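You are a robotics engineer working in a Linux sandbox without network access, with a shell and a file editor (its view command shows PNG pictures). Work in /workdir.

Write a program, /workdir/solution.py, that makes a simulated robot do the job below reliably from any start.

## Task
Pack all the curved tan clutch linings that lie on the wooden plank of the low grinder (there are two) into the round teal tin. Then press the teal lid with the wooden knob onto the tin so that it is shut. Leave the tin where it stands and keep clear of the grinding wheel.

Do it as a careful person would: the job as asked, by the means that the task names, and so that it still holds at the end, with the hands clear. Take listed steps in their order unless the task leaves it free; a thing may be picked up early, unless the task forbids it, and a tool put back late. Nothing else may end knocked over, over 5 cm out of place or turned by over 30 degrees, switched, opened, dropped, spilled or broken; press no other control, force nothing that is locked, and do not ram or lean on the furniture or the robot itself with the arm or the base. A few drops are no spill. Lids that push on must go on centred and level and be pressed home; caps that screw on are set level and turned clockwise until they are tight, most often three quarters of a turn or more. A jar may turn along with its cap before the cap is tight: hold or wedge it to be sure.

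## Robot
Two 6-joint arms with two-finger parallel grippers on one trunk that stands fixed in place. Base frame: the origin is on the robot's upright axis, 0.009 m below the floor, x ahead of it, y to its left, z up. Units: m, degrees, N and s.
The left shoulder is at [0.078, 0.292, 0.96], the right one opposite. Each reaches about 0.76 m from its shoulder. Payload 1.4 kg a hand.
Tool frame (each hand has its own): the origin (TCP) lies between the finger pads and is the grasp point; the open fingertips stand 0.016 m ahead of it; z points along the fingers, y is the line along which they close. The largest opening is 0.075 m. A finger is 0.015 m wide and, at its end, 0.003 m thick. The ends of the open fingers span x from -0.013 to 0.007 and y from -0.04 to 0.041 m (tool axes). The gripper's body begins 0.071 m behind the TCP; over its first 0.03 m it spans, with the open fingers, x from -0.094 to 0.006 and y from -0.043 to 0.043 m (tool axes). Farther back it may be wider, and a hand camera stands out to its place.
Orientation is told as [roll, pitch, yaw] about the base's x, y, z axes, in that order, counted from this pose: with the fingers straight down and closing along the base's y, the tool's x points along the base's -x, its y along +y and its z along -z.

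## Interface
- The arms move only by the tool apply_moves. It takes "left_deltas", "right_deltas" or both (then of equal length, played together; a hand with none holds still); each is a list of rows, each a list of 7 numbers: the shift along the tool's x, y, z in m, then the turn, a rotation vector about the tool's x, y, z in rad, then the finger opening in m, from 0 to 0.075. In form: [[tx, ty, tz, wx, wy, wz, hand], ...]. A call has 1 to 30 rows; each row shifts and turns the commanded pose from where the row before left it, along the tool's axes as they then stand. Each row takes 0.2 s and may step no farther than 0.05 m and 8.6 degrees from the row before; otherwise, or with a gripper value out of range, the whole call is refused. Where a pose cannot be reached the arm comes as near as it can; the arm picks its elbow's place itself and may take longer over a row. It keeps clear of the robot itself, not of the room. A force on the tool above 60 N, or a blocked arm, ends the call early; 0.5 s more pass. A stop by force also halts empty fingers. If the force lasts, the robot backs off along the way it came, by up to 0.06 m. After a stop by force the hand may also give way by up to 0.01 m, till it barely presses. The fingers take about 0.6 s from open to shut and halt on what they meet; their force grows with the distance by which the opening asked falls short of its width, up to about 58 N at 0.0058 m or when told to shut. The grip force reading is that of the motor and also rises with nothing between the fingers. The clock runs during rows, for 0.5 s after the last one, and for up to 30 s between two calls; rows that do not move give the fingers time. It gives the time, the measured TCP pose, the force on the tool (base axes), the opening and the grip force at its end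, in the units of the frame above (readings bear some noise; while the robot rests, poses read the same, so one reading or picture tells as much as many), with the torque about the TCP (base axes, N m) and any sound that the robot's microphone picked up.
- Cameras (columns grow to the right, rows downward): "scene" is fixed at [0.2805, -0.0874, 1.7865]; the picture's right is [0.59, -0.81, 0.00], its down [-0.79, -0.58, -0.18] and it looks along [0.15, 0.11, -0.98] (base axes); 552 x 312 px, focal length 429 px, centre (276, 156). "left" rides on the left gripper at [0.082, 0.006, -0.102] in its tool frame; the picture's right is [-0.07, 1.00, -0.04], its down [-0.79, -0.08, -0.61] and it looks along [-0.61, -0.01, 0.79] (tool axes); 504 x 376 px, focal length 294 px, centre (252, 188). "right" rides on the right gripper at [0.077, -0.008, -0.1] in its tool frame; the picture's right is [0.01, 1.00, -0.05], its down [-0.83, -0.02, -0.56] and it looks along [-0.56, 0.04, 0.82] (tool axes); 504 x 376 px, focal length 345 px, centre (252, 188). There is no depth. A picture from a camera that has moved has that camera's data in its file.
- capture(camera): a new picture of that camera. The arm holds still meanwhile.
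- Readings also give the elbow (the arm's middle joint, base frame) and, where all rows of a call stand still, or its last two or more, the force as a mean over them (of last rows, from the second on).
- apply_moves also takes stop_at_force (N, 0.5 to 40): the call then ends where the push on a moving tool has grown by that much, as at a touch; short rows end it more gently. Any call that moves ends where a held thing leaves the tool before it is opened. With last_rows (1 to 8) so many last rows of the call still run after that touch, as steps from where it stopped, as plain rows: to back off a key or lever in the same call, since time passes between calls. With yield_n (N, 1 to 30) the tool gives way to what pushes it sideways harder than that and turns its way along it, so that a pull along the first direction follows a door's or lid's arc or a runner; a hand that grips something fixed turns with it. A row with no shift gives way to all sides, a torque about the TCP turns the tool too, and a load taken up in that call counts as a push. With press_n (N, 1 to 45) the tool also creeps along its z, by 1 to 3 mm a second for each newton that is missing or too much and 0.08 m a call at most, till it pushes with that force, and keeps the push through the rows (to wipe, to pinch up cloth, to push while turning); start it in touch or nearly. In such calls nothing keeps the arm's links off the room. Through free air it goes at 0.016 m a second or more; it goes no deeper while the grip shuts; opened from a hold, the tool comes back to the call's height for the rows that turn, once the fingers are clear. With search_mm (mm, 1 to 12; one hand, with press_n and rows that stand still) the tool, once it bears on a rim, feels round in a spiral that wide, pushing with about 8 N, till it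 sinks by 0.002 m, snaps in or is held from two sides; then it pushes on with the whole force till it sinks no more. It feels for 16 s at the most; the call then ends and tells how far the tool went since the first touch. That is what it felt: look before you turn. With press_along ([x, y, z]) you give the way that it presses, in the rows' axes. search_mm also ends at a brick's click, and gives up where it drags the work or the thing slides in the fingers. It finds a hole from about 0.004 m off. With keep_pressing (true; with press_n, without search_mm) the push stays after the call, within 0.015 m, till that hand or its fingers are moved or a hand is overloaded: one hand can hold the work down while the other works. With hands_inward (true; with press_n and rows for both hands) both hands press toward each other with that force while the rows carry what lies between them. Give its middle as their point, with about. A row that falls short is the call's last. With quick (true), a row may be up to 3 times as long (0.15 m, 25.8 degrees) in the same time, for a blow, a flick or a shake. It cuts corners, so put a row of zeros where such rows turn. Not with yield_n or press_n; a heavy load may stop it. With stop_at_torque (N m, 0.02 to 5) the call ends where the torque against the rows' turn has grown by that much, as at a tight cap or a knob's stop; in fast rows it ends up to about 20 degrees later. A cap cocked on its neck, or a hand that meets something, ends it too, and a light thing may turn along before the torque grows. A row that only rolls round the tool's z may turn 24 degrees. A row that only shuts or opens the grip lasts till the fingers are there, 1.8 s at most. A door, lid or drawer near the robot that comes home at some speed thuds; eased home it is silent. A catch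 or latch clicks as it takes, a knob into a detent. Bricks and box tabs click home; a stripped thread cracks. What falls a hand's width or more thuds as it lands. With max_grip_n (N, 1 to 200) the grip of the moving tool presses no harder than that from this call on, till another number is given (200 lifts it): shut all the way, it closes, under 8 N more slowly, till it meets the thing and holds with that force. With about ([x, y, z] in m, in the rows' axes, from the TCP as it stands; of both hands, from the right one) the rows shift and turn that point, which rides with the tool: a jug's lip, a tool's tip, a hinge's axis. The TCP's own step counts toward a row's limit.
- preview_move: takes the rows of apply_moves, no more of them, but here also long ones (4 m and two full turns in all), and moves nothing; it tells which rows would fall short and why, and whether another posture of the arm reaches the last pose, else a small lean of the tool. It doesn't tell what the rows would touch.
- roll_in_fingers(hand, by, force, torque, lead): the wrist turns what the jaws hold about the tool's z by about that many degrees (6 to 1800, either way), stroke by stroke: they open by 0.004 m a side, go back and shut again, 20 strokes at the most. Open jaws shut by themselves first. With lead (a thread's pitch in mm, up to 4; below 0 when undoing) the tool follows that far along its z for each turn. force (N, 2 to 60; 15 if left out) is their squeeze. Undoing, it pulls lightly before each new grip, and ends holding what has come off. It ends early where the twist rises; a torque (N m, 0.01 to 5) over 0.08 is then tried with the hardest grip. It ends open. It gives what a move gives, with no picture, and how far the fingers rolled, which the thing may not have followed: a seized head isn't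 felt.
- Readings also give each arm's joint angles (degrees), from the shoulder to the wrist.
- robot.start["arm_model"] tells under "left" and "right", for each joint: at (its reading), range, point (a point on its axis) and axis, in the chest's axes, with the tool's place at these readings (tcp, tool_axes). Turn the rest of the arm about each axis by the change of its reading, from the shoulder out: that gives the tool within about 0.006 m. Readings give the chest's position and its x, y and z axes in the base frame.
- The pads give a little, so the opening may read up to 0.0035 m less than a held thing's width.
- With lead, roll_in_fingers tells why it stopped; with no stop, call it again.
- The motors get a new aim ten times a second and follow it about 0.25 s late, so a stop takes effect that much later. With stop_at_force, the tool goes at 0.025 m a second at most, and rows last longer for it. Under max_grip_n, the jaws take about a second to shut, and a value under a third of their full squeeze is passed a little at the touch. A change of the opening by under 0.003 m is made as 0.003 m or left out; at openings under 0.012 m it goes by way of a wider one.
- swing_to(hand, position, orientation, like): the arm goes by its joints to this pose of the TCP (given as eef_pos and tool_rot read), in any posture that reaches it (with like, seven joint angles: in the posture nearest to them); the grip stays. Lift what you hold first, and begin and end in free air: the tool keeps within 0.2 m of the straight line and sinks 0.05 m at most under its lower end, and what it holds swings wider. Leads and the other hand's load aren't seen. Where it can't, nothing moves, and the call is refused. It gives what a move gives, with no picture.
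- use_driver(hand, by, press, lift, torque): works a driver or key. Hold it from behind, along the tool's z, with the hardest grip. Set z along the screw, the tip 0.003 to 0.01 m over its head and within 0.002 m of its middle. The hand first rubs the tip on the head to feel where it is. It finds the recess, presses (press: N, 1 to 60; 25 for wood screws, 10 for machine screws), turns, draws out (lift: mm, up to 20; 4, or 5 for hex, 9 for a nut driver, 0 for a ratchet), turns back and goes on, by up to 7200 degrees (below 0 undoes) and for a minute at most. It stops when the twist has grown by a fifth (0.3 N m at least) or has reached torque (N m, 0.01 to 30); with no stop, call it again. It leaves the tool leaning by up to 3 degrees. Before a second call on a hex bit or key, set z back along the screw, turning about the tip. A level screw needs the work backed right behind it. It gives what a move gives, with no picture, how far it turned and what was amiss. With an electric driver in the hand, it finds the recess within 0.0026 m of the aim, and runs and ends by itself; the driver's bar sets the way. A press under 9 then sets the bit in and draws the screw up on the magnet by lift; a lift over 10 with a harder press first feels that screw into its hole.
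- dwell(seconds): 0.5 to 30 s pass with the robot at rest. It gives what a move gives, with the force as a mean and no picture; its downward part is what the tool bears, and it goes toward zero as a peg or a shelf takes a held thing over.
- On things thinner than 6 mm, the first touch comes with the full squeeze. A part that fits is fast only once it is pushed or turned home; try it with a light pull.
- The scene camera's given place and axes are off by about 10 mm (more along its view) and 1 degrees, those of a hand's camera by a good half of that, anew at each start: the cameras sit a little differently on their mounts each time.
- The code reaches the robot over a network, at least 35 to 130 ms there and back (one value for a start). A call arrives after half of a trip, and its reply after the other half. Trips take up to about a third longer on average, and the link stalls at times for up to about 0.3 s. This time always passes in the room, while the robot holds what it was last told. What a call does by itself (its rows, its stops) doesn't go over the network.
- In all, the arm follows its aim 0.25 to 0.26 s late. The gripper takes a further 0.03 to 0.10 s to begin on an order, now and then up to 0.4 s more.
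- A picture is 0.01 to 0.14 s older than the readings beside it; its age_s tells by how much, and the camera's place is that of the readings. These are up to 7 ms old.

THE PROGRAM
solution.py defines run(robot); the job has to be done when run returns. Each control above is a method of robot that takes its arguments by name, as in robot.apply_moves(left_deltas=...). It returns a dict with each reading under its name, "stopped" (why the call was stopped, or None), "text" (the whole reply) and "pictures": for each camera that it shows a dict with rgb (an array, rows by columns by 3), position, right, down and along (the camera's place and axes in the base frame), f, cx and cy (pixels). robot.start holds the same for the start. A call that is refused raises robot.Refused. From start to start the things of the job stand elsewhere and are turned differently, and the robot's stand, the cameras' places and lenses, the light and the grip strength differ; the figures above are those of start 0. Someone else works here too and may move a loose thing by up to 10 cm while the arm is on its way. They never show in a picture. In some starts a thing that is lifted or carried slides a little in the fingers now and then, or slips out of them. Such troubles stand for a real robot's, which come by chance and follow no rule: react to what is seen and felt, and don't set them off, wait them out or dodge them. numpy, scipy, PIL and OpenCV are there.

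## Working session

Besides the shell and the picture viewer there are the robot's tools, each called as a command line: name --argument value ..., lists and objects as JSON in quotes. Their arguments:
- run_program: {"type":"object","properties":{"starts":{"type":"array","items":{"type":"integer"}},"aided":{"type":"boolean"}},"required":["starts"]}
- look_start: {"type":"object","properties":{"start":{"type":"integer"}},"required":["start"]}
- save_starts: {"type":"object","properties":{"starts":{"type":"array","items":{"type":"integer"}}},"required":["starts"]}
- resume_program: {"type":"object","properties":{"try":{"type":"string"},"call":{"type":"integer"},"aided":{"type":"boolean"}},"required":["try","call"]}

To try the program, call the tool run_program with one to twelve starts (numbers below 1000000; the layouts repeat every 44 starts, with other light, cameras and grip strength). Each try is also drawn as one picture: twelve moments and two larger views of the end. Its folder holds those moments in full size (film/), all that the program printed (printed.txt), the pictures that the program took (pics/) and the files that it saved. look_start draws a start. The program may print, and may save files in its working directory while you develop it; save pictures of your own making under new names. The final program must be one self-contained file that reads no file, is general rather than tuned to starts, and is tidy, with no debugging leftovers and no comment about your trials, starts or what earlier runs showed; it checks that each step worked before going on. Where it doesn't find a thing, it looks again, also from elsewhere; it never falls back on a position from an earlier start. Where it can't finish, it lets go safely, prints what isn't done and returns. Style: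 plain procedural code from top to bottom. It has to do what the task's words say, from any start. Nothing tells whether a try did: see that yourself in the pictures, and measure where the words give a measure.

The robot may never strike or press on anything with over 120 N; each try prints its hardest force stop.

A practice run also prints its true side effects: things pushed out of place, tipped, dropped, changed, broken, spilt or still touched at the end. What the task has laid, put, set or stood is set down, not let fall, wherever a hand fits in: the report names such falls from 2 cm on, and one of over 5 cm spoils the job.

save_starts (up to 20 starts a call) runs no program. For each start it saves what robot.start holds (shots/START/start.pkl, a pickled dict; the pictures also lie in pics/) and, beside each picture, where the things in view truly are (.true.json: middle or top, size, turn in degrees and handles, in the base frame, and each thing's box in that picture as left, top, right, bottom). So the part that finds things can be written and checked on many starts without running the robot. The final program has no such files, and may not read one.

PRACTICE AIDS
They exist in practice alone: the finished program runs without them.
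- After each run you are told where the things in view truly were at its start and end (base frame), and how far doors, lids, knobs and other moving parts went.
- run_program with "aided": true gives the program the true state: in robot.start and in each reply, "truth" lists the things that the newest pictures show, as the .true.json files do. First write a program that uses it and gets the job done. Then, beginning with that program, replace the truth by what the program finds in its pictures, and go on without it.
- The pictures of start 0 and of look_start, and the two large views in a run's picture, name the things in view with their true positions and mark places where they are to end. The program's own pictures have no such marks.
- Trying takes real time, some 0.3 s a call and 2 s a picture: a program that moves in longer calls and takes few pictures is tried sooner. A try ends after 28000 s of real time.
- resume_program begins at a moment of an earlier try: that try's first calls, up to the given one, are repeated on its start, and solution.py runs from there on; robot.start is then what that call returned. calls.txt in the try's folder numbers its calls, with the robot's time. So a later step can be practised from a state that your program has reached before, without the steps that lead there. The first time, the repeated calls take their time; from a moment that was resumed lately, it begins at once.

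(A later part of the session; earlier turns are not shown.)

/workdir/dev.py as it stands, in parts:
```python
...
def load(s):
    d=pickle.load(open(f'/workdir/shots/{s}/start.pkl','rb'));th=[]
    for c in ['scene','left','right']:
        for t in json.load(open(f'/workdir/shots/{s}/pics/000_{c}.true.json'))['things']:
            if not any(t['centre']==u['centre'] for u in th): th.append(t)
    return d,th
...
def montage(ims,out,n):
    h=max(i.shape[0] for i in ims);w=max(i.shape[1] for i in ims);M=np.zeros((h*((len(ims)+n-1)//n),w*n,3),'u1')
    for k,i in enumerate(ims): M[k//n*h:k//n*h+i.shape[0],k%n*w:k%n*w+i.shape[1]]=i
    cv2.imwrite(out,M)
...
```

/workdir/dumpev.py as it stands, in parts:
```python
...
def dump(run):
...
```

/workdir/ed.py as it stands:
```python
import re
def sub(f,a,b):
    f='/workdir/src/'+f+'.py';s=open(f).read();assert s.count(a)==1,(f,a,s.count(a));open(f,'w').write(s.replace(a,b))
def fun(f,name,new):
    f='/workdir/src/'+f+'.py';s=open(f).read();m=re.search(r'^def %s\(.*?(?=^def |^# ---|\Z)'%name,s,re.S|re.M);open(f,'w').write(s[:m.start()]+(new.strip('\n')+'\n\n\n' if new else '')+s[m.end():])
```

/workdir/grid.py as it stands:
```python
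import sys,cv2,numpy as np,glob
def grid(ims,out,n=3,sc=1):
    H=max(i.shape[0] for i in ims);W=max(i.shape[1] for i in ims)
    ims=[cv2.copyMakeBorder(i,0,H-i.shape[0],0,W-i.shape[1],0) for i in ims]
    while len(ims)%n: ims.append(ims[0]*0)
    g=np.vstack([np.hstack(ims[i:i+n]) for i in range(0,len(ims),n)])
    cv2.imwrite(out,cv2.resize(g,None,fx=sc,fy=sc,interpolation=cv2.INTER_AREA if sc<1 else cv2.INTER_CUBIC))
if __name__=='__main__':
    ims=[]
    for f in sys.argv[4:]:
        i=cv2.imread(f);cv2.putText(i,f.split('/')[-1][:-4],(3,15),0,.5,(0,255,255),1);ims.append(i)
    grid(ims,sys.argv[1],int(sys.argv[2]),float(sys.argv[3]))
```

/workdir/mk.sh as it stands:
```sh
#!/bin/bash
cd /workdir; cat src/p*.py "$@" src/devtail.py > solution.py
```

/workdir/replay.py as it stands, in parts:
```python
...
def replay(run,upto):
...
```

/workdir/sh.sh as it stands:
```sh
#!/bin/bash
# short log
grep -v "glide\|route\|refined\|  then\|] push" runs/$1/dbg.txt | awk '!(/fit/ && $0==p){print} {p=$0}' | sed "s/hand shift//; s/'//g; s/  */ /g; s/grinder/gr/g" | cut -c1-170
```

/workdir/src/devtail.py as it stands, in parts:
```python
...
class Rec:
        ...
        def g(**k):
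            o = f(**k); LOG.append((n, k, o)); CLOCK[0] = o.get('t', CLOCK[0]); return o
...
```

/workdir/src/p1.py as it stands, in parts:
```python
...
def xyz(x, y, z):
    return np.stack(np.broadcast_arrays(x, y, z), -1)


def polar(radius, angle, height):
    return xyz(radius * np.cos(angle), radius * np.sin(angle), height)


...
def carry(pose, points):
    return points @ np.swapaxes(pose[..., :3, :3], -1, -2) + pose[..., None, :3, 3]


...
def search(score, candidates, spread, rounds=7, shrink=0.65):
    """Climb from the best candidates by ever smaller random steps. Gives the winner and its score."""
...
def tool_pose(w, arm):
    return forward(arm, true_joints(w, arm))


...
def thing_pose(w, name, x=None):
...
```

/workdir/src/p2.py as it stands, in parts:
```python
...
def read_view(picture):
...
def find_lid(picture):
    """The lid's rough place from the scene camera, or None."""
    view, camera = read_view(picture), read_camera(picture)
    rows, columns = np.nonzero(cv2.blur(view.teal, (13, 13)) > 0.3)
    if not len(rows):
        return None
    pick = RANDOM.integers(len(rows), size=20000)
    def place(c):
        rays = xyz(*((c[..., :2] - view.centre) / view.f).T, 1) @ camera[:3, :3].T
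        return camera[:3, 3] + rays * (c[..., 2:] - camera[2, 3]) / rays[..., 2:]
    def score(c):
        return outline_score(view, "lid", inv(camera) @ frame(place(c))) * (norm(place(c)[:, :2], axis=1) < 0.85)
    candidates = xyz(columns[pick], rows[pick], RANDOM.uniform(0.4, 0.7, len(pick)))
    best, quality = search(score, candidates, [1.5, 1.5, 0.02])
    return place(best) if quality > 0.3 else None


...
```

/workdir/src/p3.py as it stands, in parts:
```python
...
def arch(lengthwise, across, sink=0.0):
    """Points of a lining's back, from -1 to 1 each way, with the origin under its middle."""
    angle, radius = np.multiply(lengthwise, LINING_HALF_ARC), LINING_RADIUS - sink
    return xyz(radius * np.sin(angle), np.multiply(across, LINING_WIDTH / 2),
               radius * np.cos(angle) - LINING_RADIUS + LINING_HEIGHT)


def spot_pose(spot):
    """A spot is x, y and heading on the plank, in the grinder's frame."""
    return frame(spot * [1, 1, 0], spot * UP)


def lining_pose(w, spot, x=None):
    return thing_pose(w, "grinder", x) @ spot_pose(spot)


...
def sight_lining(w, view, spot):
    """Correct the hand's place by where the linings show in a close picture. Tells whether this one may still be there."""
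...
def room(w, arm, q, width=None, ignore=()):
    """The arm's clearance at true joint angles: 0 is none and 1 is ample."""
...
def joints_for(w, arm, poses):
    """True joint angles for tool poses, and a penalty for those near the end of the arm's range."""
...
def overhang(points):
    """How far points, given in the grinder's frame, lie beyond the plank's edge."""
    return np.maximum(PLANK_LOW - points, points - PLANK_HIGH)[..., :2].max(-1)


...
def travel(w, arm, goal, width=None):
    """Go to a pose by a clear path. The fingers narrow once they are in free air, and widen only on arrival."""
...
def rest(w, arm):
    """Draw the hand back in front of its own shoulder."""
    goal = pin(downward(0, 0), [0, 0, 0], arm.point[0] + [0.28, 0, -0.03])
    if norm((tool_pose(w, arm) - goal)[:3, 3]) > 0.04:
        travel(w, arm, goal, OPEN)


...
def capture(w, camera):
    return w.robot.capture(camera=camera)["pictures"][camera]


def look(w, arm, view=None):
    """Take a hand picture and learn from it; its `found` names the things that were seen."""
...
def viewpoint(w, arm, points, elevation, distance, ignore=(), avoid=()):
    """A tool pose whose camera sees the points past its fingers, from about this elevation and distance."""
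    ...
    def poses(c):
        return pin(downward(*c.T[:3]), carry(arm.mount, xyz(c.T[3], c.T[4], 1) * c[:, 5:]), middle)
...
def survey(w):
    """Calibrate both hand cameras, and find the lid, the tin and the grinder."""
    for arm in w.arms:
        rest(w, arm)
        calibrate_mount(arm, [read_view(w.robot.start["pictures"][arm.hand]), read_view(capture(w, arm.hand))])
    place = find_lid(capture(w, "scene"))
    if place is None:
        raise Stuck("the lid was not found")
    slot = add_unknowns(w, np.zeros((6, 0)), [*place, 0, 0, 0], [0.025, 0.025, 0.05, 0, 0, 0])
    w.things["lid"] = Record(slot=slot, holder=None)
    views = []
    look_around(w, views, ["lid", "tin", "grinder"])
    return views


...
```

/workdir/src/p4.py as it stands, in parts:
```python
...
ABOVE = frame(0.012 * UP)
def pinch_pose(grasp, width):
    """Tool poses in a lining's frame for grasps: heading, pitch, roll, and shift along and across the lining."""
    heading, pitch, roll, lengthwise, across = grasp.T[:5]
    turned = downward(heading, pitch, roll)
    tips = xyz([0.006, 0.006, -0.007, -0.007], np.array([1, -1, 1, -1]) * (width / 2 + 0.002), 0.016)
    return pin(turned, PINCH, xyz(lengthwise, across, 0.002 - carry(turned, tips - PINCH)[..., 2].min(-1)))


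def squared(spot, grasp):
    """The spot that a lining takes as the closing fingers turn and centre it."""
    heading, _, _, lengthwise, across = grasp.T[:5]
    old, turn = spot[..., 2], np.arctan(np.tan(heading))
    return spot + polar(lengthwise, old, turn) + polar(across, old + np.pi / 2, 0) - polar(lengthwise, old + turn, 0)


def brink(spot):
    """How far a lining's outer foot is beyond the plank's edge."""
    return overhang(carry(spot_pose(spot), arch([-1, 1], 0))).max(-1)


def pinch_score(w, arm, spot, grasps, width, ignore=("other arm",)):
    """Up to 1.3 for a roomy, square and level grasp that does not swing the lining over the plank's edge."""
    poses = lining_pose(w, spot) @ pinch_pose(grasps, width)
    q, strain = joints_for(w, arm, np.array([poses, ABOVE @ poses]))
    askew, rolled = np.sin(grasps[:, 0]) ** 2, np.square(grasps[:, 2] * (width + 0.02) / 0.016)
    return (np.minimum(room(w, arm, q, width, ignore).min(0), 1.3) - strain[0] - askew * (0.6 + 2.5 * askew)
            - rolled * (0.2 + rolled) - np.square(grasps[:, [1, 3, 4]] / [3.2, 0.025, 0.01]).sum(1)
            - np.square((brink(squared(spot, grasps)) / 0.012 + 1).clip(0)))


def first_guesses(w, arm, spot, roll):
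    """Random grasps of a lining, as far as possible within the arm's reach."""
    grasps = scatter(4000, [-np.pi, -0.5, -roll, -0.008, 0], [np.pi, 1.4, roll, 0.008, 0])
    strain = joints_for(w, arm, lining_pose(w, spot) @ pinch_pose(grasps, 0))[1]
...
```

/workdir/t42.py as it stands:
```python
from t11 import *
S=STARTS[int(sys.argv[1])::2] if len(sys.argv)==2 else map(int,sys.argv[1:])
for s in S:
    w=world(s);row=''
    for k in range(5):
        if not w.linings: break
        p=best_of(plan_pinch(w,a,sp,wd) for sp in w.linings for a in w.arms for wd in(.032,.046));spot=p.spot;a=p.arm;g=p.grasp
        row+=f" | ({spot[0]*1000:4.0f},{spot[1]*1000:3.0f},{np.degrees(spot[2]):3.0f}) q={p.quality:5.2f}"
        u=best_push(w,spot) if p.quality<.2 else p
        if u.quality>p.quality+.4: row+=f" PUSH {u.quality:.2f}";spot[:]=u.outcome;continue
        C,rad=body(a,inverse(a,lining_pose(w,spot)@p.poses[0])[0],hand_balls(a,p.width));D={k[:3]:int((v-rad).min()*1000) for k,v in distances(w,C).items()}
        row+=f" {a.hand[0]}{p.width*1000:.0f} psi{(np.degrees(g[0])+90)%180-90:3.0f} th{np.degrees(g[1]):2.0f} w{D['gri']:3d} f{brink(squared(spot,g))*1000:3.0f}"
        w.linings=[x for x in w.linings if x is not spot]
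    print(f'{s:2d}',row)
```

```bash
cd /workdir && ./sh.sh 039_start5165 | sed -n 1,70p | cut -c1-140; ls runs/039_start5390 runs/039_start5390/pics
```

```text
[7 t=8] discover tin 0.64
[7 t=8] discover gr 0.74
[7 t=8] look left [gr, lid, tin] [ -9. 7.1 -19.8] lid:1.00/66/0.16 tin:0.77/64/0.20 gr:0.94/34/0.15
[9 t=11] look left [gr, lid, tin] [-0.2 5.3 -1.4] gr:1.00/32/0.14 tin:0.74/64/0.19 lid:1.00/59/0.17 rim:0.95/40/0.21
[12 t=18] look right [lid, tin] [-11.4 -11.6 -11.8] tin:0.77/43/0.18 lid:0.55/20/0.40
[14 t=20] look right [lid, tin] [ 2.8 -8.7 -1.1] tin:0.69/59/0.22 lid:1.00/29/0.19 rim:0.93/23/0.41
[14 t=20] lining [-0.1388 -0.0753 2.7207] 0.78
[14 t=20] lining [-0.0508 -0.0549 2.714 ] 0.76
[14 t=20] pinch [-0.1388 -0.0753 2.7207] right 0.046 [-2.7548 0.4974 0.1163 -0.0044 0.0013] 0.98
[18 t=35] look right [tin] [1.4 5.8 1.3] tin:0.69/29/0.22
[18 t=35] close look 0.58 of 0.62 off 0.8 odd 0.2
[20 t=37] look right [tin] [1.6 0.8 1.9] tin:0.59/34/0.25
[20 t=37] close look 0.71 of 0.75 off 0.8 odd 0.3
[22 t=39] look right [tin] [-0.5 -0.4 -0. ] tin:0.85/26/0.17
[22 t=39] close look 0.67 of 0.71 off 0.1 odd 0.0
[27 t=42] peek
[27 t=42] look right [tin] [-0.9 -1.1 -0.3] tin:0.83/21/0.18
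[28 t=46] HEARD thud
[28 t=46] width 0.0
[32 t=53] look right [gr, lid, tin] [-6.5 -1.3 -7.3] gr:1.00/40/0.15 tin:0.83/64/0.23 lid:1.00/54/0.19 rim:0.85/40/0.42
[34 t=60] look right [lid, tin] [-2.6 3.4 -1.4] tin:0.74/64/0.20 lid:0.90/29/0.21 rim:0.96/40/0.22
[34 t=60] lining [-0.0514 -0.0544 2.718 ] 0.75
[34 t=60] lining [ 0.0815 -0.0847 2.9547] 0.30
[37 t=71] look left [gr, lid, tin] [ 1.6 0.3 -1.1] gr:1.00/32/0.17 lid:0.94/18/0.11 rim:0.95/30/0.22
[37 t=71] lining [-0.0513 -0.0547 2.7333] 0.77
[37 t=71] lining [ 0.0156 0.137 -0.1661] 0.32
[40 t=81] look right [lid, tin] [-0.3 -1.1 -0.5] tin:0.80/64/0.18 lid:1.00/51/0.19 rim:0.89/40/0.40
[40 t=81] lining [-0.0514 -0.0547 2.7271] 0.79
[40 t=81] lining [ 0.0908 -0.0833 3.0792] 0.36
[43 t=92] look left [gr, lid, tin] [-0.4 0.1 -0.3] gr:0.96/40/0.18 tin:0.73/64/0.20 lid:0.98/62/0.17 rim:0.93/40/0.36
[43 t=92] lining [-0.0514 -0.0547 2.7325] 0.80
[43 t=92] lining [ 0.0862 -0.0833 -0.0581] 0.34
[43 t=92] pinch [-0.0514 -0.0547 2.7325] right 0.032 [-2.8069 0.7873 0.1683 0.0046 0.0013] 0.12
[43 t=92] PUSH right [-0.0584 -0.0617 2.7325] [] 0.55
[47 t=114] look right [gr, tin] [7.4 1.1 4.4] gr:0.93/21/0.18 tin:0.86/37/0.22 rim:0.86/28/0.43
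[47 t=114] close look 0.38 of 0.40 off 0.8 odd 0.4
[49 t=116] look right [lid, tin] [1.1 1.7 4. ] tin:0.92/32/0.26 lid:0.74/17/0.21
[49 t=116] close look 0.44 of 0.46 off 0.7 odd 0.3
[51 t=118] look right [lid, tin] [-0. -0.2 1.1] tin:0.85/31/0.24 lid:1.00/18/0.30
[55 t=122] peek
[55 t=122] look right [tin] [ 1.5 -1.7 0.9] tin:0.63/34/0.25
[59 t=129] look right [lid, tin] [-0.9 0.3 -0.7] tin:0.76/64/0.18 lid:0.89/22/0.16 rim:1.00/40/0.21
[61 t=132] look right [lid, tin] [-0.1 -0.9 -0.4] tin:0.80/45/0.19 lid:1.00/28/0.03
[61 t=132] lining [-0.0565 -0.0655 2.6947] 0.77
[61 t=132] lining [-0.1862 -0.0655 0.3821] 0.27
[64 t=143] look left [gr, lid, tin] [ 0.7 -0.2 0.5] gr:1.00/31/0.20 tin:0.53/37/0.21 lid:1.00/22/0.10 rim:0.92/36/0.20
[64 t=143] lining [-0.0566 -0.0658 2.7044] 0.79
[64 t=143] lining [0.0076 0.137 2.9959] 0.28
[67 t=156] look right [gr, lid, tin] [ 1. -0.7 0. ] gr:1.00/40/0.19 tin:0.76/58/0.23 lid:1.00/54/0.22 rim:0.96/40/0.58
[67 t=156] lining [-0.0565 -0.0658 2.7058] 0.81
[67 t=156] lining [-0.0661 0.1636 1.9396] 0.29
[70 t=166] look left [gr, lid, tin] [ 0.6 -0.7 0.2] gr:1.00/40/0.18 tin:0.74/64/0.18 lid:0.98/64/0.16 rim:1.00/40/0.20
[70 t=166] lining [-0.0564 -0.0656 2.7102] 0.81
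[70 t=166] lining [-0.0304 0.1384 3.1632] 0.31
[70 t=166] pinch [-0.0564 -0.0656 2.7102] right 0.046 [-2.7188 0.771 0.1355 0.0029 0.0013] 0.57
[74 t=181] second search found gr
[74 t=181] look right [gr] [ 1.4 -0.9 0.5] gr:0.83/15/0.19
[74 t=181] close look 0.43 of 0.46 off 2.1 odd 0.7
[76 t=182] look right [] [0. 0. 0.]
[76 t=182] close look 0.59 of 0.62 off 0.4 odd 0.1
[78 t=184] look right [] [0. 0. 0.]
[78 t=184] close look 0.51 of 0.54 off 1.5 odd 0.4
[80 t=186] peek
[80 t=186] look right [tin] [-0.4 3.1 0.5] tin:0.68/22/0.24
[81 t=188] width 0.0194
[82 t=188] peek
[82 t=188] look right [tin] [-0.7 2.9 0.1] tin:0.67/21/0.23
[82 t=188] lay [0.1982 0.534 0.0778 0.0011 0.0011 0.0187] 1.59
[84 t=198] look right [gr, lid, tin] [-4.2 2.1 -2.8] gr:1.00/14/0.12 tin:0.83/38/0.19 lid:0.79/19/0.18 rim:0.84/35/0.32
[87 t=201] peek
runs/039_start5390:
calls.txt
dbg.txt
film
film.png
log.pkl
pics
printed.txt
solution.py
world.pkl

runs/039_start5390/pics:
000_left.json
000_left.png
000_right.json
000_right.png
000_scene.json
000_scene.png
002_left.json
002_left.png
004_right.json
004_right.png
005_scene.json
005_scene.png
```

```bash
cd /workdir && R=runs/039_start5165; grep -A8 "^\[22 " $R/dbg.txt | grep glide; python3 grid.py g.png 2 1.3 $R/v022_right.jpg $R/v027_right.jpg runs/039_start5390/pics/000_scene.png runs/039_start5390/pics/005_scene.png
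```

```text
[22 t=39]   glide [  1.2   1.5 -10.8] 0.7
[23 t=40]   glide [-1.7  0.1  0.4] 0.2
[24 t=41]   glide [-0.4 -1.7 -0.2] 0.4
[25 t=42]   glide [0.7 2.  0.6] 0.5
```

View /workdir/g.png

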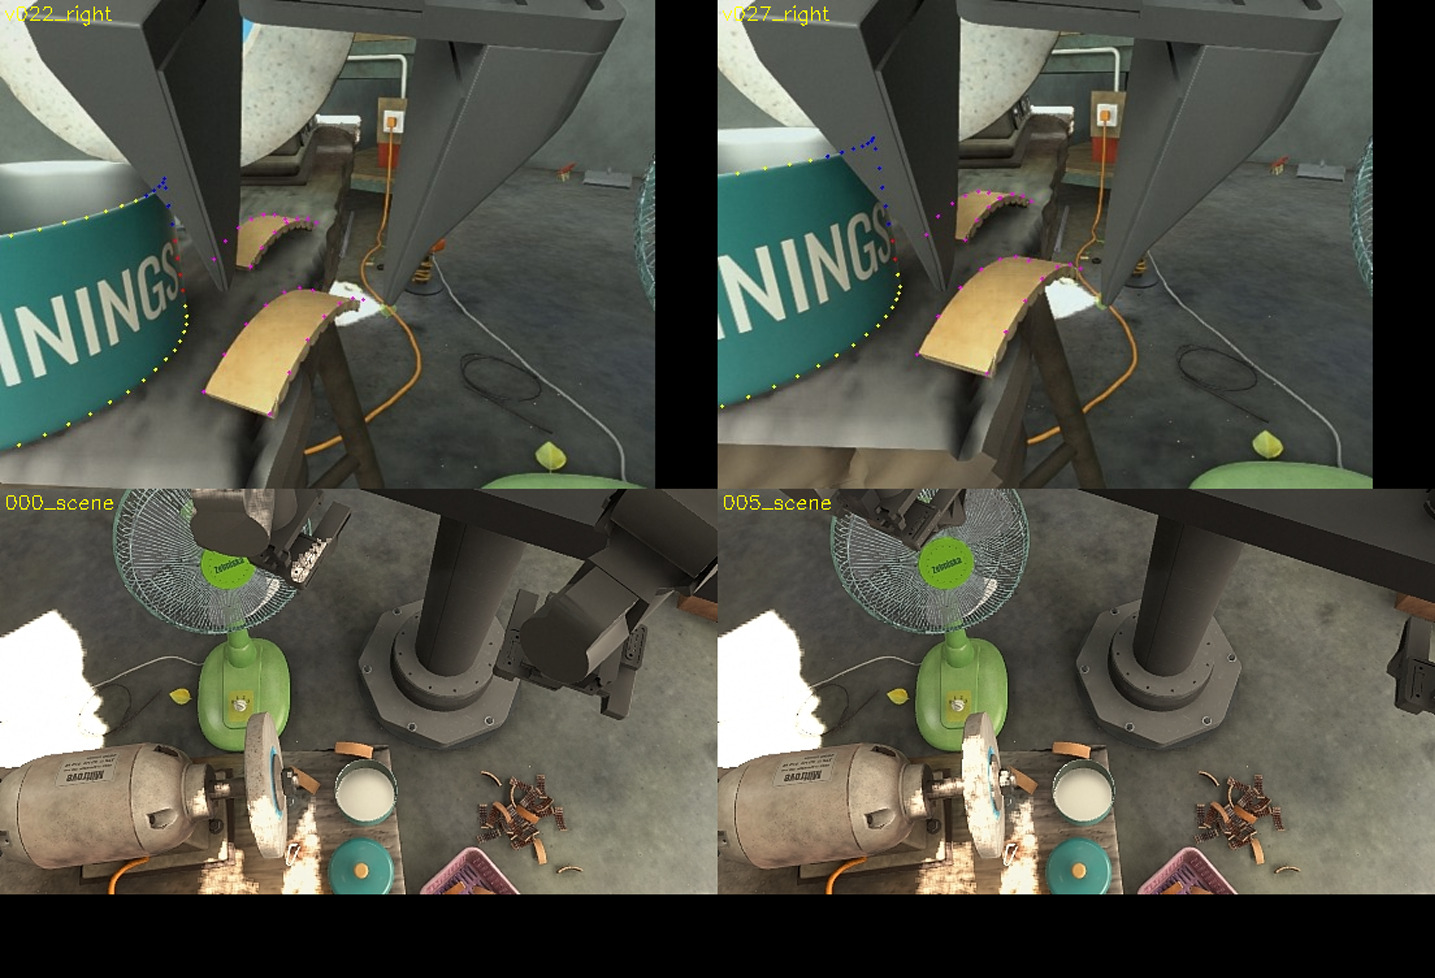

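```bash
cd /workdir && cat replay.py; cat picks.py
```

```text
# python3 -i style: replay(run, upto) re-runs a run's own solution.py against its log and returns the frames at that call
import pickle,os,sys,tempfile
class Stop(BaseException): pass
def replay(run,upto):
    L=pickle.load(open(run+'/log.pkl','rb'));G={'__name__':'sol'};exec(compile(open(run+'/solution.py').read(),run+'/solution.py','exec'),G);frames={}
    class Fake:
        start=L[0][2];Refused=KeyError;i=0
        def __getattr__(s,n):
            def f(**k):
                s.i+=1
                if s.i>upto or s.i>=len(L):
                    fr=sys._getframe(1)
                    while fr: frames.setdefault(fr.f_code.co_name,dict(fr.f_locals));fr=fr.f_back
                    raise Stop
                assert L[s.i][0]==n,(s.i,n);G['LOG'].append(L[s.i]);return L[s.i][2]
            return f
    G['debug']=lambda *a:None;G['debug_track']=lambda **k:None
    try: G['real_run'](Fake())
    except Stop: pass
    G['w']=G['WORLD'][0];G['L']=L
    return G,frames
import glob,re,sys,numpy as np
R=[]
for f in sorted(glob.glob('runs/0*/dbg.txt')):
    if int(f[5:8])<int(sys.argv[1]): continue
    last=None;L=open(f).read().splitlines()
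    for k,l in enumerate(L):
        m=re.search(r'\] pinch \[(.*?)\] (\w+) (\S+) \[(.*?)\] (\S+)',l)
        if m: last=m
        n=re.search(r'\] width (\S+)',l)
        if n and last:
            s=np.array(last[1].split(),float);g=np.array(last[4].split(),float);psi=np.arctan(np.tan(g[0]))
            c=s[1]+g[3]*np.sin(s[2])+(g[4]*np.cos(s[2]) if len(g)>4 else 0);foot=min(c+(e-g[3])*np.sin(s[2]+psi) for e in(-.03,.03))
            lost=any('left the tool' in x for x in L[k:k+9])
            R.append((abs(np.degrees(psi)),np.degrees(g[1]),foot*1000,float(n[1])*1000,lost,f[5:8]+'_'+f[14:-8],last[2][0],s[0]<-.1))
print(len(R))
ok=lambda r:17<r[3]<20 and not r[4]
for lo,hi in((0,10),(10,20),(20,25),(25,30),(30,35),(35,45),(45,90)):
    S=[r for r in R if lo<=r[0]<hi and r[2]>-88];print('psi',lo,hi,sum(map(ok,S)),len(S),[(r[5],round(r[1]),r[3]) for r in S if not ok(r)],'pitches',sorted(round(r[1]) for r in S) if lo>=25 else '')
for lo,hi in((-120,-95),(-95,-92),(-92,-88),(-88,-85),(-85,-80),(-80,0)):
    S=[r for r in R if lo<=r[2]<hi];print('foot',lo,hi,sum(map(ok,S)),len(S),[(r[5],round(r[0]),r[3]) for r in S if not ok(r)])
```

```bash
cd /workdir && export OMP_NUM_THREADS=1 && cat > t45.py <<'EOF'
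import sys,numpy as np
from replay import replay
c=int(sys.argv[2]);G,F=replay('runs/'+sys.argv[1],c);globals().update({k:v for k,v in G.items() if k[0]!='_'})
np.set_printoptions(precision=1,suppress=True,linewidth=200)
plan=F['pick_lining']['plan'];arm=plan.arm
v=look(w,arm,read_view(L[c][2]['pictures'][arm.hand]))
def show():
    T=tool_pose(w,arm);tips=xyz([0.006,-.007,0.006,-.007],np.array([1,1,-1,-1])*arm.width/2,0.016)
    print('lining frame',carry(inv(lining_pose(w,plan.spot))@T,tips).ravel()*1000);print('grinder frame',carry(inv(thing_pose(w,'grinder'))@T,tips).ravel()*1000)
show();sight_lining(w,v,plan.spot);show()
print('planned',carry(plan.poses[0],xyz([0.006,-.007,0.006,-.007],np.array([1,1,-1,-1])*arm.width/2,0.016)).ravel()*1000)
print('corners',carry(spot_pose(plan.spot),arch(np.array([-1,-1,1,1]),[-1,1,-1,1]))[:,:2].ravel()*1000)
print(L[c+1][2]['text'][:300])
EOF
python3 t45.py 039_start5165 27; python3 picks.py 32; python3 - <<'EOF'
import glob,re,numpy as np
R=[]
for f in sorted(glob.glob('runs/0*/dbg.txt')):
    if int(f[5:8])<24: continue
    last=None
    for l in open(f):
        m=re.search(r'\] pinch \[(.*?)\] (\w+) (\S+) \[(.*?)\] (\S+)',l)
        if m: last=m
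        n=re.search(r'\] width (\S+)',l)
        if n and last:
            s=np.array(last[1].split(),float);g=np.array(last[4].split(),float);f0=s[1]-.031*abs(np.sin(s[2]))
            if f0<-.083: R.append((round(f0*1000,1),round(s[0]*1000),round(s[1]*1000),last[3],round(np.degrees(np.arctan(np.tan(g[0])))),round(float(n[1])*1000),f[5:8]+'_'+f[14:-8]))
for r in sorted(R): print(*r)
EOF
```

```text
lining frame [  5.  -19.4   6.1  -5.9 -23.   12.2 -12.   23.1   0.9 -22.8  19.5   7.1]
grinder frame [-135.4  -55.6    6.1 -124.   -56.7   12.2 -137.3 -101.3    0.9 -125.9 -102.4    7.1]
lining frame [  5.  -19.3   6.   -5.8 -22.9  12.2 -11.9  23.2   0.9 -22.8  19.6   7. ]
grinder frame [-135.5  -55.7    6.  -124.1  -56.8   12.2 -137.3 -101.3    0.9 -125.9 -102.5    7. ]
planned [  6.8 -20.1   7.6  -4.1 -23.7  13.7 -10.4  22.2   2.2 -21.3  18.6   8.4]
corners [-106.4  -78.8 -114.6  -97.1 -162.9  -53.5 -171.1  -71.8]
t: 46.3
left_eef_pos: [0.3505, 0.2956, 0.9012]
left_tool_rot: [0.3, -4.1, -0.6]
left_wrist_force: [3.3, -0.2, -1.0]
left_mean force: [2.49, -0.39, -0.47]
left_ft_torque: [0.06, -0.04, 0.01]
left_width: 0.0749
left_finger_force: 0.0
left_joint angles: [1.0, 12.3, 0.0, 108.6, 55.1, 90.3, 0.3]
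left_elb
91
psi 0 10 29 31 [('033_5345', 71, 20.299999999999997), ('036_6065', 69, 0.0)] pitches 
psi 10 20 24 26 [('032_4535', 46, 20.0), ('036_5795', 43, 20.400000000000002)] pitches 
psi 20 25 9 10 [('039_5165', 28, 0.0)] pitches 
psi 25 30 5 6 [('032_4535', 73, 21.1)] pitches [30, 31, 57, 63, 70, 73]
psi 30 35 7 8 [('032_4895', 69, 20.9)] pitches [34, 39, 39, 55, 57, 58, 65, 69]
psi 35 45 0 1 [('033_5255', 77, 4.8)] pitches [77]
psi 45 90 0 0 [] pitches []
foot -120 -95 0 1 [('033_4580', 17, 0.0)]
foot -95 -92 2 3 [('033_5165', 14, 0.0)]
foot -92 -88 2 5 [('032_4940', 18, 0.0), ('033_5075', 25, 0.0), ('033_5165', 24, 20.5)]
foot -88 -85 7 7 []
foot -85 -80 10 11 [('032_4535', 17, 20.0)]
foot -80 0 57 64 [('032_4535', 25, 21.1), ('032_4895', 31, 20.9), ('033_5255', 36, 4.8), ('033_5345', 10, 20.299999999999997), ('036_5795', 11, 20.400000000000002), ('036_6065', 1, 0.0), ('039_5165', 22, 0.0)]
-94.1 -38 -82 0.046 29 19 025_66
-91.4 -146 -81 0.046 -17 0 033_4580
-91.4 -53 -76 0.046 20 19 025_53
-91.4 -52 -74 0.046 -2 19 026_110
-89.0 -144 -79 0.046 -6 19 032_4580
-88.2 -119 -76 0.046 18 19 036_6155
-88.1 -128 -76 0.046 -10 19 032_4670
-88.0 -139 -75 0.046 22 0 039_5165
-87.9 -53 -75 0.046 15 19 026_97
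-87.5 -119 -75 0.046 -4 19 025_83
-87.0 -138 -74 0.046 17 19 036_5165
-86.6 -139 -74 0.046 -14 0 033_5165
-86.0 -45 -74 0.046 32 19 026_106
-85.8 -144 -74 0.046 19 19 036_4580
-85.8 -144 -74 0.046 19 19 039_4580
-85.7 -146 -74 0.046 -1 19 032_4715
-85.2 -124 -75 0.046 -6 19 032_4445
-85.1 -123 -73 0.046 -9 19 031_155
-85.1 -54 -73 0.046 23 19 025_62
-84.9 -145 -69 0.046 -4 19 032_4895
-84.9 -123 -73 0.046 -7 19 026_111
-84.4 -123 -73 0.046 17 19 039_5435
-84.1 -54 -75 0.046 -18 19 025_79
-83.6 -123 -72 0.046 3 19 025_67
```

```bash
cd /workdir && export OMP_NUM_THREADS=1 && cat dev.py && cat > t46.py <<'EOF'
from dev import *
import re
rows=[]
fs=sorted(glob.glob('runs/03[2-9]*/log.pkl')+glob.glob('runs/04*/log.pkl'));S={}
for f in fs:
    s=f.split('start')[1].split('/')[0]
    if s in S: continue
    L=pickle.load(open(f,'rb'));p=[l[2]['pictures']['scene'] for l in L[1:8] if l[0]=='capture' and l[1]['camera']=='scene']
    if p: S[s]=p[0]
pickle.dump(S,open('scenes.pkl','wb'));print(len(S))
EOF
python3 t46.py; cat > t47.py <<'EOF'
from dev import *
import dev
S=pickle.load(open('scenes.pkl','rb'));Q=[]
old=dev.search
def spy(*a,**k):
    r=old(*a,**k);Q.append(r);return r
dev.search=spy;R=[]
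for s,p in S.items():
    Q.clear();pl=find_lid(p);v=read_view(p)
    R.append((round(Q[-1][1],2) if Q else 0,s,Q[-1][0].round(2) if Q else None,np.median(v.rgb.reshape(-1,3),0).round()))
for r in sorted(R,key=lambda r:r[0])[:8]: print(*r)
p=S['5390'];print(p['rgb'][8:30:5,262],p['rgb'].shape)
EOF
python3 t47.py
```

```text
import glob,pickle,json,os,sys,time
def debug_track(**k): pass
def debug(*a): pass
for f_ in sorted(glob.glob('/workdir/src/p*.py')): exec(compile(open(f_).read(),f_,'exec'))
np.set_printoptions(precision=4,suppress=True,linewidth=200)
STARTS=sorted(int(x) for x in os.listdir('/workdir/shots'))
def load(s):
    d=pickle.load(open(f'/workdir/shots/{s}/start.pkl','rb'));th=[]
    for c in ['scene','left','right']:
        for t in json.load(open(f'/workdir/shots/{s}/pics/000_{c}.true.json'))['things']:
            if not any(t['centre']==u['centre'] for u in th): th.append(t)
    return d,th
def truth(th):
    tin=[t for t in th if t['name']=='packing tin'][0];a=np.radians(tin['yaw']+31.4);u=polar(1,a,0);v=np.cross(UP,u)
    o=np.r_[tin['centre'][:2],tin['foot_top_z'][0]]
    r=dict(tin=np.r_[o,0,0,0],lid=np.r_[o+.0225*u+.115*v,0,0,0],grinder=np.r_[o+.137*u-.009*v,0,0,a],lin=[])
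    for t in th:
        if t['name']=='lid': r['lid'][:3]=np.r_[t['centre'][:2],t['foot_top_z'][0]]
        if t['name']=='low grinder wheel': r['grinder'][:2]=t['pivot'][:2]
        if t['name']=='clutch lining': r['lin'].append(np.r_[t['centre'][:2],t['foot_top_z'][0],np.radians(t['yaw'])])
    return r
def montage(ims,out,n):
    h=max(i.shape[0] for i in ims);w=max(i.shape[1] for i in ims);M=np.zeros((h*((len(ims)+n-1)//n),w*n,3),'u1')
    for k,i in enumerate(ims): M[k//n*h:k//n*h+i.shape[0],k%n*w:k%n*w+i.shape[1]]=i
    cv2.imwrite(out,M)
def jac(arm,q):
    P=forward(arm,q);Q=forward(arm,q+1e-5*np.eye(6))
    return np.hstack([(Q-P)[:,:3,3],turn_of(Q@inv(P))]).T/1e-5
def plot(panels,out,W=1300,H=170):
    ims=[]
    for P in panels:
        P=np.array(P);im=np.full((H,W,3),255,'u1');lo,hi=P.min(),P.max();Y=lambda v:H-6-(v-lo)/(hi-lo+1e-9)*(H-12)
        cv2.line(im,(0,int(Y(0))),(W,int(Y(0))),(200,200,200));cv2.line(im,(0,H-1),(W,H-1),(0,0,0))
        for p,c in zip(P,[(0,0,0),(0,0,255),(255,0,0),(0,160,0),(200,0,200),(0,160,200)]):
            pts=np.int32(np.column_stack([np.linspace(50,W-5,len(p)),Y(p)]));cv2.polylines(im,[pts],False,c,1,16)
            for q in pts: cv2.circle(im,q.tolist(),2,c,-1)
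        cv2.putText(im,'%.2f'%hi,(0,12),0,.4,(0,0,0));cv2.putText(im,'%.2f'%lo,(0,H-5),0,.4,(0,0,0));ims.append(im)
    cv2.imwrite(out,np.vstack(ims))
38
0.23 5390 [277.18 292.69   0.5 ] [97. 94. 79.]
0.56 5975 [245.46 139.55   0.49] [81. 67. 66.]
0.57 5120 [193.27 284.62   0.55] [75. 78. 67.]
0.62 4580 [286.99 116.29   0.5 ] [85. 69. 62.]
0.63 5480 [278.69 108.88   0.5 ] [88. 78. 67.]
0.69 4985 [263.94  93.83   0.55] [68. 64. 60.]
0.69 5345 [223.13 106.89   0.5 ] [97. 92. 73.]
0.69 5885 [264.57  93.87   0.5 ] [95. 87. 75.]
[[91 89 82]
 [95 94 86]
 [90 90 83]
 [90 90 83]
 [86 85 78]] (312, 552, 3)
```

```bash
cd /workdir && export OMP_NUM_THREADS=1 && cat > t48.py <<'EOF'
from dev import *
S=pickle.load(open('scenes.pkl','rb'));ims=[]
for s,(u,v0) in (('5390',(277,270)),('5975',(245,125)),('5120',(193,270))):
    p=S[s];v=read_view(p);print(s,p['f'],p['position'],p['rgb'][v0+22,u-15],p['rgb'][v0+22,u-35])
    c=np.s_[v0-50:v0+42,u-50:u+50];ims+=[cv2.resize(i,None,fx=3,fy=3,interpolation=0) for i in(np.ascontiguousarray(p['rgb'][c][...,::-1]),np.uint8(np.dstack([v.teal[c]]*3)*255))]
montage(ims[::2]+ims[1::2],'g.png',3)
EOF
python3 t48.py
```

```text
5390 390.7 [0.7033 0.0506 1.3809] [ 61 109  96] [224 200 159]
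5975 428.6 [ 0.0193 -0.0054  1.7433] [168 156 157] [77 58 48]
5120 428.6 [0.5031 0.1613 1.4317] [ 57 131 119] [62 61 46]
```

View /workdir/g.png

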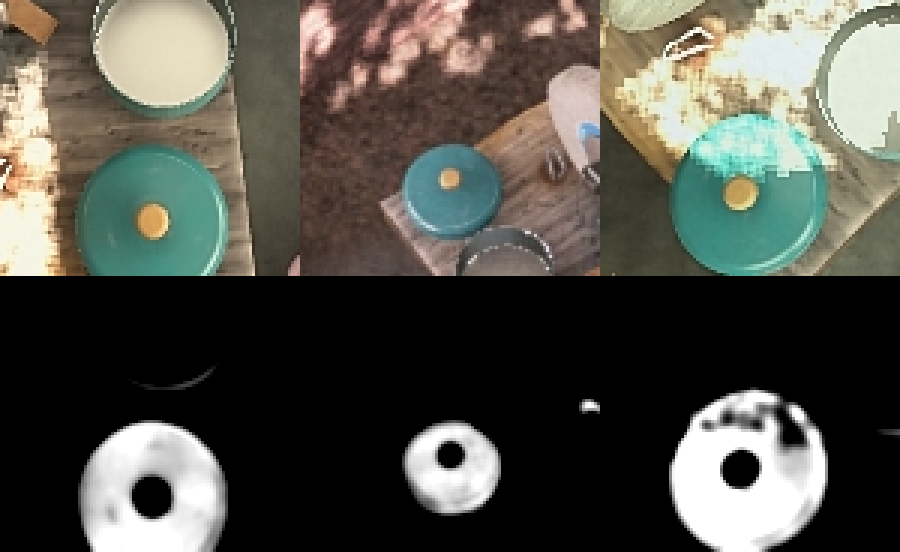

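```bash
cd /workdir && export OMP_NUM_THREADS=1 && cat > e3.py <<'EOF'
from ed import *
sub('p3','''    place = find_lid(capture(w, "scene"))
    if place is None:
''','''    place = find_lid(capture(w, "scene"))
    for arm, side in zip(w.arms * 2, (0.05, -0.05, 0.3, -0.3)):
        if place is None:
            ahead = [0.6, side, 0.5] + polar(0.15, np.arange(8) * np.pi / 4, 0)
            rest(w, arm.other)
            travel(w, arm, viewpoint(w, arm, ahead, 0.9, 0.5, ["grinder"]))
            place = find_lid(capture(w, arm.hand))
    if place is None:
''')
sub('p2','''"""The lid's rough place from the scene camera, or None."""''','''"""The lid's rough place from one picture, or None."""''')
fun('p4','pinch_score','''
def pinch_score(w, arm, spot, grasps, width, ignore=("other arm",)):
    """Up to 1.3 for a roomy, square and level grasp. Near the plank's edge it has to draw the lining inward."""
    poses = lining_pose(w, spot) @ pinch_pose(grasps, width)
    q, strain = joints_for(w, arm, np.array([poses, ABOVE @ poses]))
    askew, rolled = np.sin(grasps[:, 0]) ** 2, np.square(grasps[:, 2] * (width + 0.02) / 0.016)
    after = squared(spot, grasps)
    risk_now, risk_after = ((brink(each) / 0.012 + 1).clip(0) for each in (spot, after))
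    outward = (1 + (overhang(after) - overhang(spot)) / 0.005).clip(0)
    return (np.minimum(room(w, arm, q, width, ignore).min(0), 1.3) - strain[0] - askew * (0.6 + 2.5 * askew)
            - rolled * (0.2 + rolled) - np.square(grasps[:, [1, 3, 4]] / [3.2, 0.025, 0.012]).sum(1)
            - risk_after ** 2 - np.minimum(risk_now, 1) * outward ** 2)
''')
EOF
python3 e3.py; sed -i 's/ f{brink(squared(spot,g))\*1000:3.0f}"/ f{brink(squared(spot,g))*1000:3.0f} in{(overhang(spot)-overhang(squared(spot,g)))*1000:2.0f}"/; s/p=best_of(plan_pinch(w,a,sp,wd) for sp in w.linings for a in w.arms for wd in(.032,.046))/p=max([best_of(plan_pinch(w,a,sp,wd) for a in w.arms for wd in(.032,.046)) for sp in w.linings],key=lambda p:min(p.quality,.5)+norm(p.spot[:2]))/' t42.py; (python3 t42.py 0 > o0.txt & python3 t42.py 1 > o1.txt; wait; sort -n o0.txt o1.txt | sed 's/  */ /g')
```

```text
 0 | (-129,-66,-14) q= 0.78 r32 psi 0 th-2 w 16 f-15 in-1 | ( -51, 7, 52) q= 0.10 PUSH 0.58 | ( -44, -6, 52) q= 0.60 r32 psi 6 th77 w 16 f-58 in 1
 1 | (-124,-73,-19) q= 0.50 r46 psi 3 th 9 w 15 f-10 in 2 | ( -42,-45, 48) q= 1.12 r46 psi -8 th69 w 19 f-25 in-0
 2 | (-133,-68,-17) q= 0.89 r46 psi -8 th36 w 19 f -9 in 0 | ( -50,-38, 68) q= 1.07 r46 psi -9 th75 w 19 f-25 in-0
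 3 | (-119,-70, 1) q= 0.99 l46 psi 12 th60 w 91 f-11 in-2 | ( -35,-38, 18) q= 0.57 l46 psi 23 th72 w 21 f-35 in 4
 4 | (-143,-74,-21) q= 0.73 l46 psi 20 th57 w103 f-18 in 3 | ( -44,-60,-10) q= 0.48 r46 psi 31 th56 w 16 f-18 in-1
 5 | (-143,-68,-10) q= 0.87 l32 psi 7 th41 w 74 f-20 in-0 | ( -56,-37, 38) q= 0.99 r46 psi 11 th70 w 19 f-30 in 0
 6 | (-128,-75,-22) q= 0.50 l46 psi 26 th62 w102 f-17 in 3 | ( -46,-23, 80) q= 0.74 r32 psi -6 th67 w 14 f-37 in 0
 7 | (-145,-73,-22) q= 0.67 l46 psi 19 th59 w106 f-18 in 2 | ( -67,-51,-88) q= 0.74 r46 psi-13 th57 w 16 f -9 in 0
 8 | (-126,-69, 5) q= 0.95 l32 psi 4 th33 w 47 f-16 in-1 | ( -53,-35, 20) q= 0.43 r32 psi 18 th61 w 15 f-37 in 0
 9 | (-121,-71,-18) q= 0.65 r46 psi-10 th30 w 19 f -8 in 4 | ( -45,-24,-30) q=-1.35 PUSH 0.14 | ( -69,-57,-30) q= 0.42 r32 psi -7 th20 w 16 f-13 in-1
10 | (-119,-69,-10) q= 0.96 r46 psi-14 th29 w 18 f -9 in 1 | ( -42,-53,-25) q=-0.13 PUSH 0.30 | ( -50,-61,-25) q= 0.31 r32 psi-13 th 1 w 13 f -9 in-1
11 | (-143,-68,-30) q= 0.65 r46 psi -4 th40 w 20 f -7 in 3 | ( -40,-42, 4) q= 0.20 PUSH 0.83 | ( -44,-56, 4) q= 0.81 r46 psi 23 th62 w 19 f-20 in-0
12 | (-137,-71,-16) q= 0.81 r32 psi -0 th-4 w 19 f-10 in-0 | ( -36,-35, 27) q= 0.72 r46 psi 16 th73 w 21 f-37 in 3
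13 | (-130,-67,-12) q= 0.84 r32 psi-10 th37 w 19 f-11 in-1 | ( -47,-16,-80) q= 0.20 PUSH 0.75 | ( -60,-23,-80) q= 0.67 r46 psi-22 th69 w 15 f-37 in 0
14 | (-120,-64, 2) q= 0.71 r32 psi 11 th44 w 60 f-18 in-1 | ( -47,-42, 61) q= 1.10 r46 psi-10 th71 w 18 f-24 in-0
15 | (-139,-70,-18) q= 0.78 r46 psi -9 th34 w 20 f -8 in 2 | ( -41,-34, 50) q= 0.93 r46 psi -7 th72 w 21 f-35 in-0
16 | (-136,-65,-11) q= 0.73 r32 psi-11 th37 w 19 f-13 in-1 | ( -46,-35, 43) q= 1.05 r46 psi 6 th73 w 20 f-32 in 0
17 | (-137,-74,-24) q= 0.51 l46 psi 25 th58 w101 f-19 in 3 | ( -51,-53,-24) q= 0.04 PUSH 0.45 | ( -59,-61,-24) q= 0.41 r46 psi 25 th45 w 15 f-26 in-2
18 | (-135,-65,-11) q= 0.72 r32 psi 0 th-4 w 17 f-18 in-1 | ( -39,-43,-28) q=-0.63 PUSH 0.37 | ( -59,-59,-28) q= 0.51 r32 psi-13 th 7 w 14 f -9 in-1
19 | (-144,-66, -9) q= 0.89 l32 psi 6 th39 w 72 f-20 in-0 | ( -42,-23, 18) q= 0.09 PUSH 0.84 | ( -43,-38, 18) q= 0.62 r46 psi 23 th71 w 19 f-34 in 3
20 | (-144,-66,-14) q= 0.84 r32 psi -9 th39 w 19 f-11 in-1 | ( -39,-26,-48) q=-1.51 PUSH 0.15 | ( -65,-51,-48) q= 0.68 r32 psi -0 th16 w 16 f-15 in-1
21 | (-128,-68,-11) q= 0.83 r32 psi -0 th 2 w 17 f-15 in-1 | ( -46, 5, 85) q= 0.38 r32 psi -8 th73 w 13 f-65 in-0
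22 | (-127,-69,-16) q= 0.88 r32 psi 0 th 3 w 18 f-12 in-1 | ( -37,-31,-39) q=-2.09 PUSH 0.44 | ( -64,-53,-39) q= 0.69 r32 psi-11 th16 w 15 f-12 in-1
23 | (-122,-72,-21) q= 0.82 r46 psi -5 th28 w 21 f -7 in 4 | ( -50,-25, 15) q=-0.01 PUSH 0.82 | ( -50,-41, 15) q= 0.53 r46 psi 25 th68 w 17 f-30 in 0
24 | (-117,-67,-11) q= 0.84 r46 psi-17 th29 w 19 f-10 in 1 | ( -50,-30,-72) q= 0.14 PUSH 0.79 | ( -61,-40,-72) q= 0.68 r46 psi-26 th60 w 16 f-19 in-0
25 | (-128,-73,-25) q= 0.76 r46 psi -2 th32 w 20 f -7 in 4 | ( -31, 61,-60) q=-2.12 r32 psi-45 th43 w 3 f-81 in 2
26 | (-128,-68,-13) q= 0.86 r32 psi -0 th 3 w 18 f-14 in-1 | ( -56,-44,-79) q= 0.70 r46 psi-24 th60 w 16 f-16 in-0
27 | (-122,-68,-12) q= 0.85 r46 psi-16 th29 w 18 f -9 in 1 | ( -55, -1,-68) q=-0.08 r32 psi-26 th69 w 11 f-58 in-0
28 | (-136,-64,-11) q= 0.64 r32 psi-15 th37 w 17 f-12 in-1 | ( -51,-30, 68) q= 1.05 r46 psi -9 th75 w 18 f-33 in 0
29 | (-145,-70,-18) q= 0.78 r46 psi -7 th39 w 20 f -9 in 2 | ( -27,-56, 34) q= 1.12 r46 psi -4 th75 w 22 f-18 in-0
30 | (-133,-68, -8) q= 0.81 l32 psi 8 th39 w 62 f-21 in-1 | ( -51,-37, 33) q= 0.94 l46 psi 15 th72 w 19 f-31 in 1
31 | (-142,-63,-14) q= 0.79 r32 psi -8 th38 w 18 f-15 in-1 | ( -55,-45,-11) q= 0.32 r32 psi 7 th46 w 12 f-41 in-2
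32 | (-143,-64,-17) q= 0.81 r32 psi -4 th38 w 18 f-14 in-1 | ( -66,-22, 69) q= 0.94 r32 psi -1 th69 w 20 f-40 in-0
33 | (-143,-65,-13) q= 0.76 r32 psi-11 th39 w 19 f-12 in-0 | ( -33,-45,-20) q=-0.46 PUSH 0.56 | ( -50,-63,-20) q= 0.57 l32 psi 11 th47 w 14 f-21 in-0
34 | (-136,-62,-11) q= 0.67 l32 psi 12 th43 w 71 f-27 in-1 | ( -61,-10, 60) q= 0.66 r32 psi 5 th72 w 17 f-53 in 0
35 | (-139,-68,-10) q= 0.85 r32 psi -0 th-6 w 19 f-15 in-1 | ( -44,-48,-21) q=-0.04 PUSH 0.62 | ( -57,-63,-21) q= 0.61 l32 psi 10 th45 w 15 f-20 in-1
36 | (-128,-72,-17) q= 0.63 r32 psi 3 th 0 w 17 f-11 in 0 | ( -58, -3, 62) q= 0.40 r32 psi 6 th69 w 14 f-59 in 0
37 | (-125,-66, -6) q= 0.74 r32 psi -0 th 3 w 17 f-20 in-1 | ( -46,-35, 71) q= 0.85 r32 psi 2 th70 w 16 f-25 in 0
39 | (-118,-75,-22) q= 0.46 r46 psi 11 th 8 w 15 f-11 in 2 | ( -47,-47,-23) q= 0.11 PUSH 0.65 | ( -63,-62,-23) q= 0.61 r32 psi 13 th43 w 14 f-22 in-1
40 | (-114,-71,-18) q= 0.92 r46 psi-10 th31 w 17 f -7 in 3 | ( -51,-19, 46) q= 0.75 l46 psi 14 th80 w 18 f-45 in 1
41 | (-136,-63,-11) q= 0.70 r32 psi 0 th-4 w 17 f-20 in-1 | ( -60,-28, 81) q= 1.07 r46 psi -8 th72 w 19 f-32 in-0
42 | (-136,-65,-11) q= 0.68 r32 psi 0 th-4 w 17 f-17 in-1 | ( -59,-44, 13) q= 0.55 r46 psi 26 th63 w 18 f-25 in-1
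43 | (-126,-69,-14) q= 0.99 r46 psi -9 th33 w 18 f -9 in 0 | ( -38,-40, 22) q= 0.79 r46 psi 18 th76 w 22 f-33 in 3
```

```bash
cd /workdir && ./mk.sh
```

```text
(no output)
```

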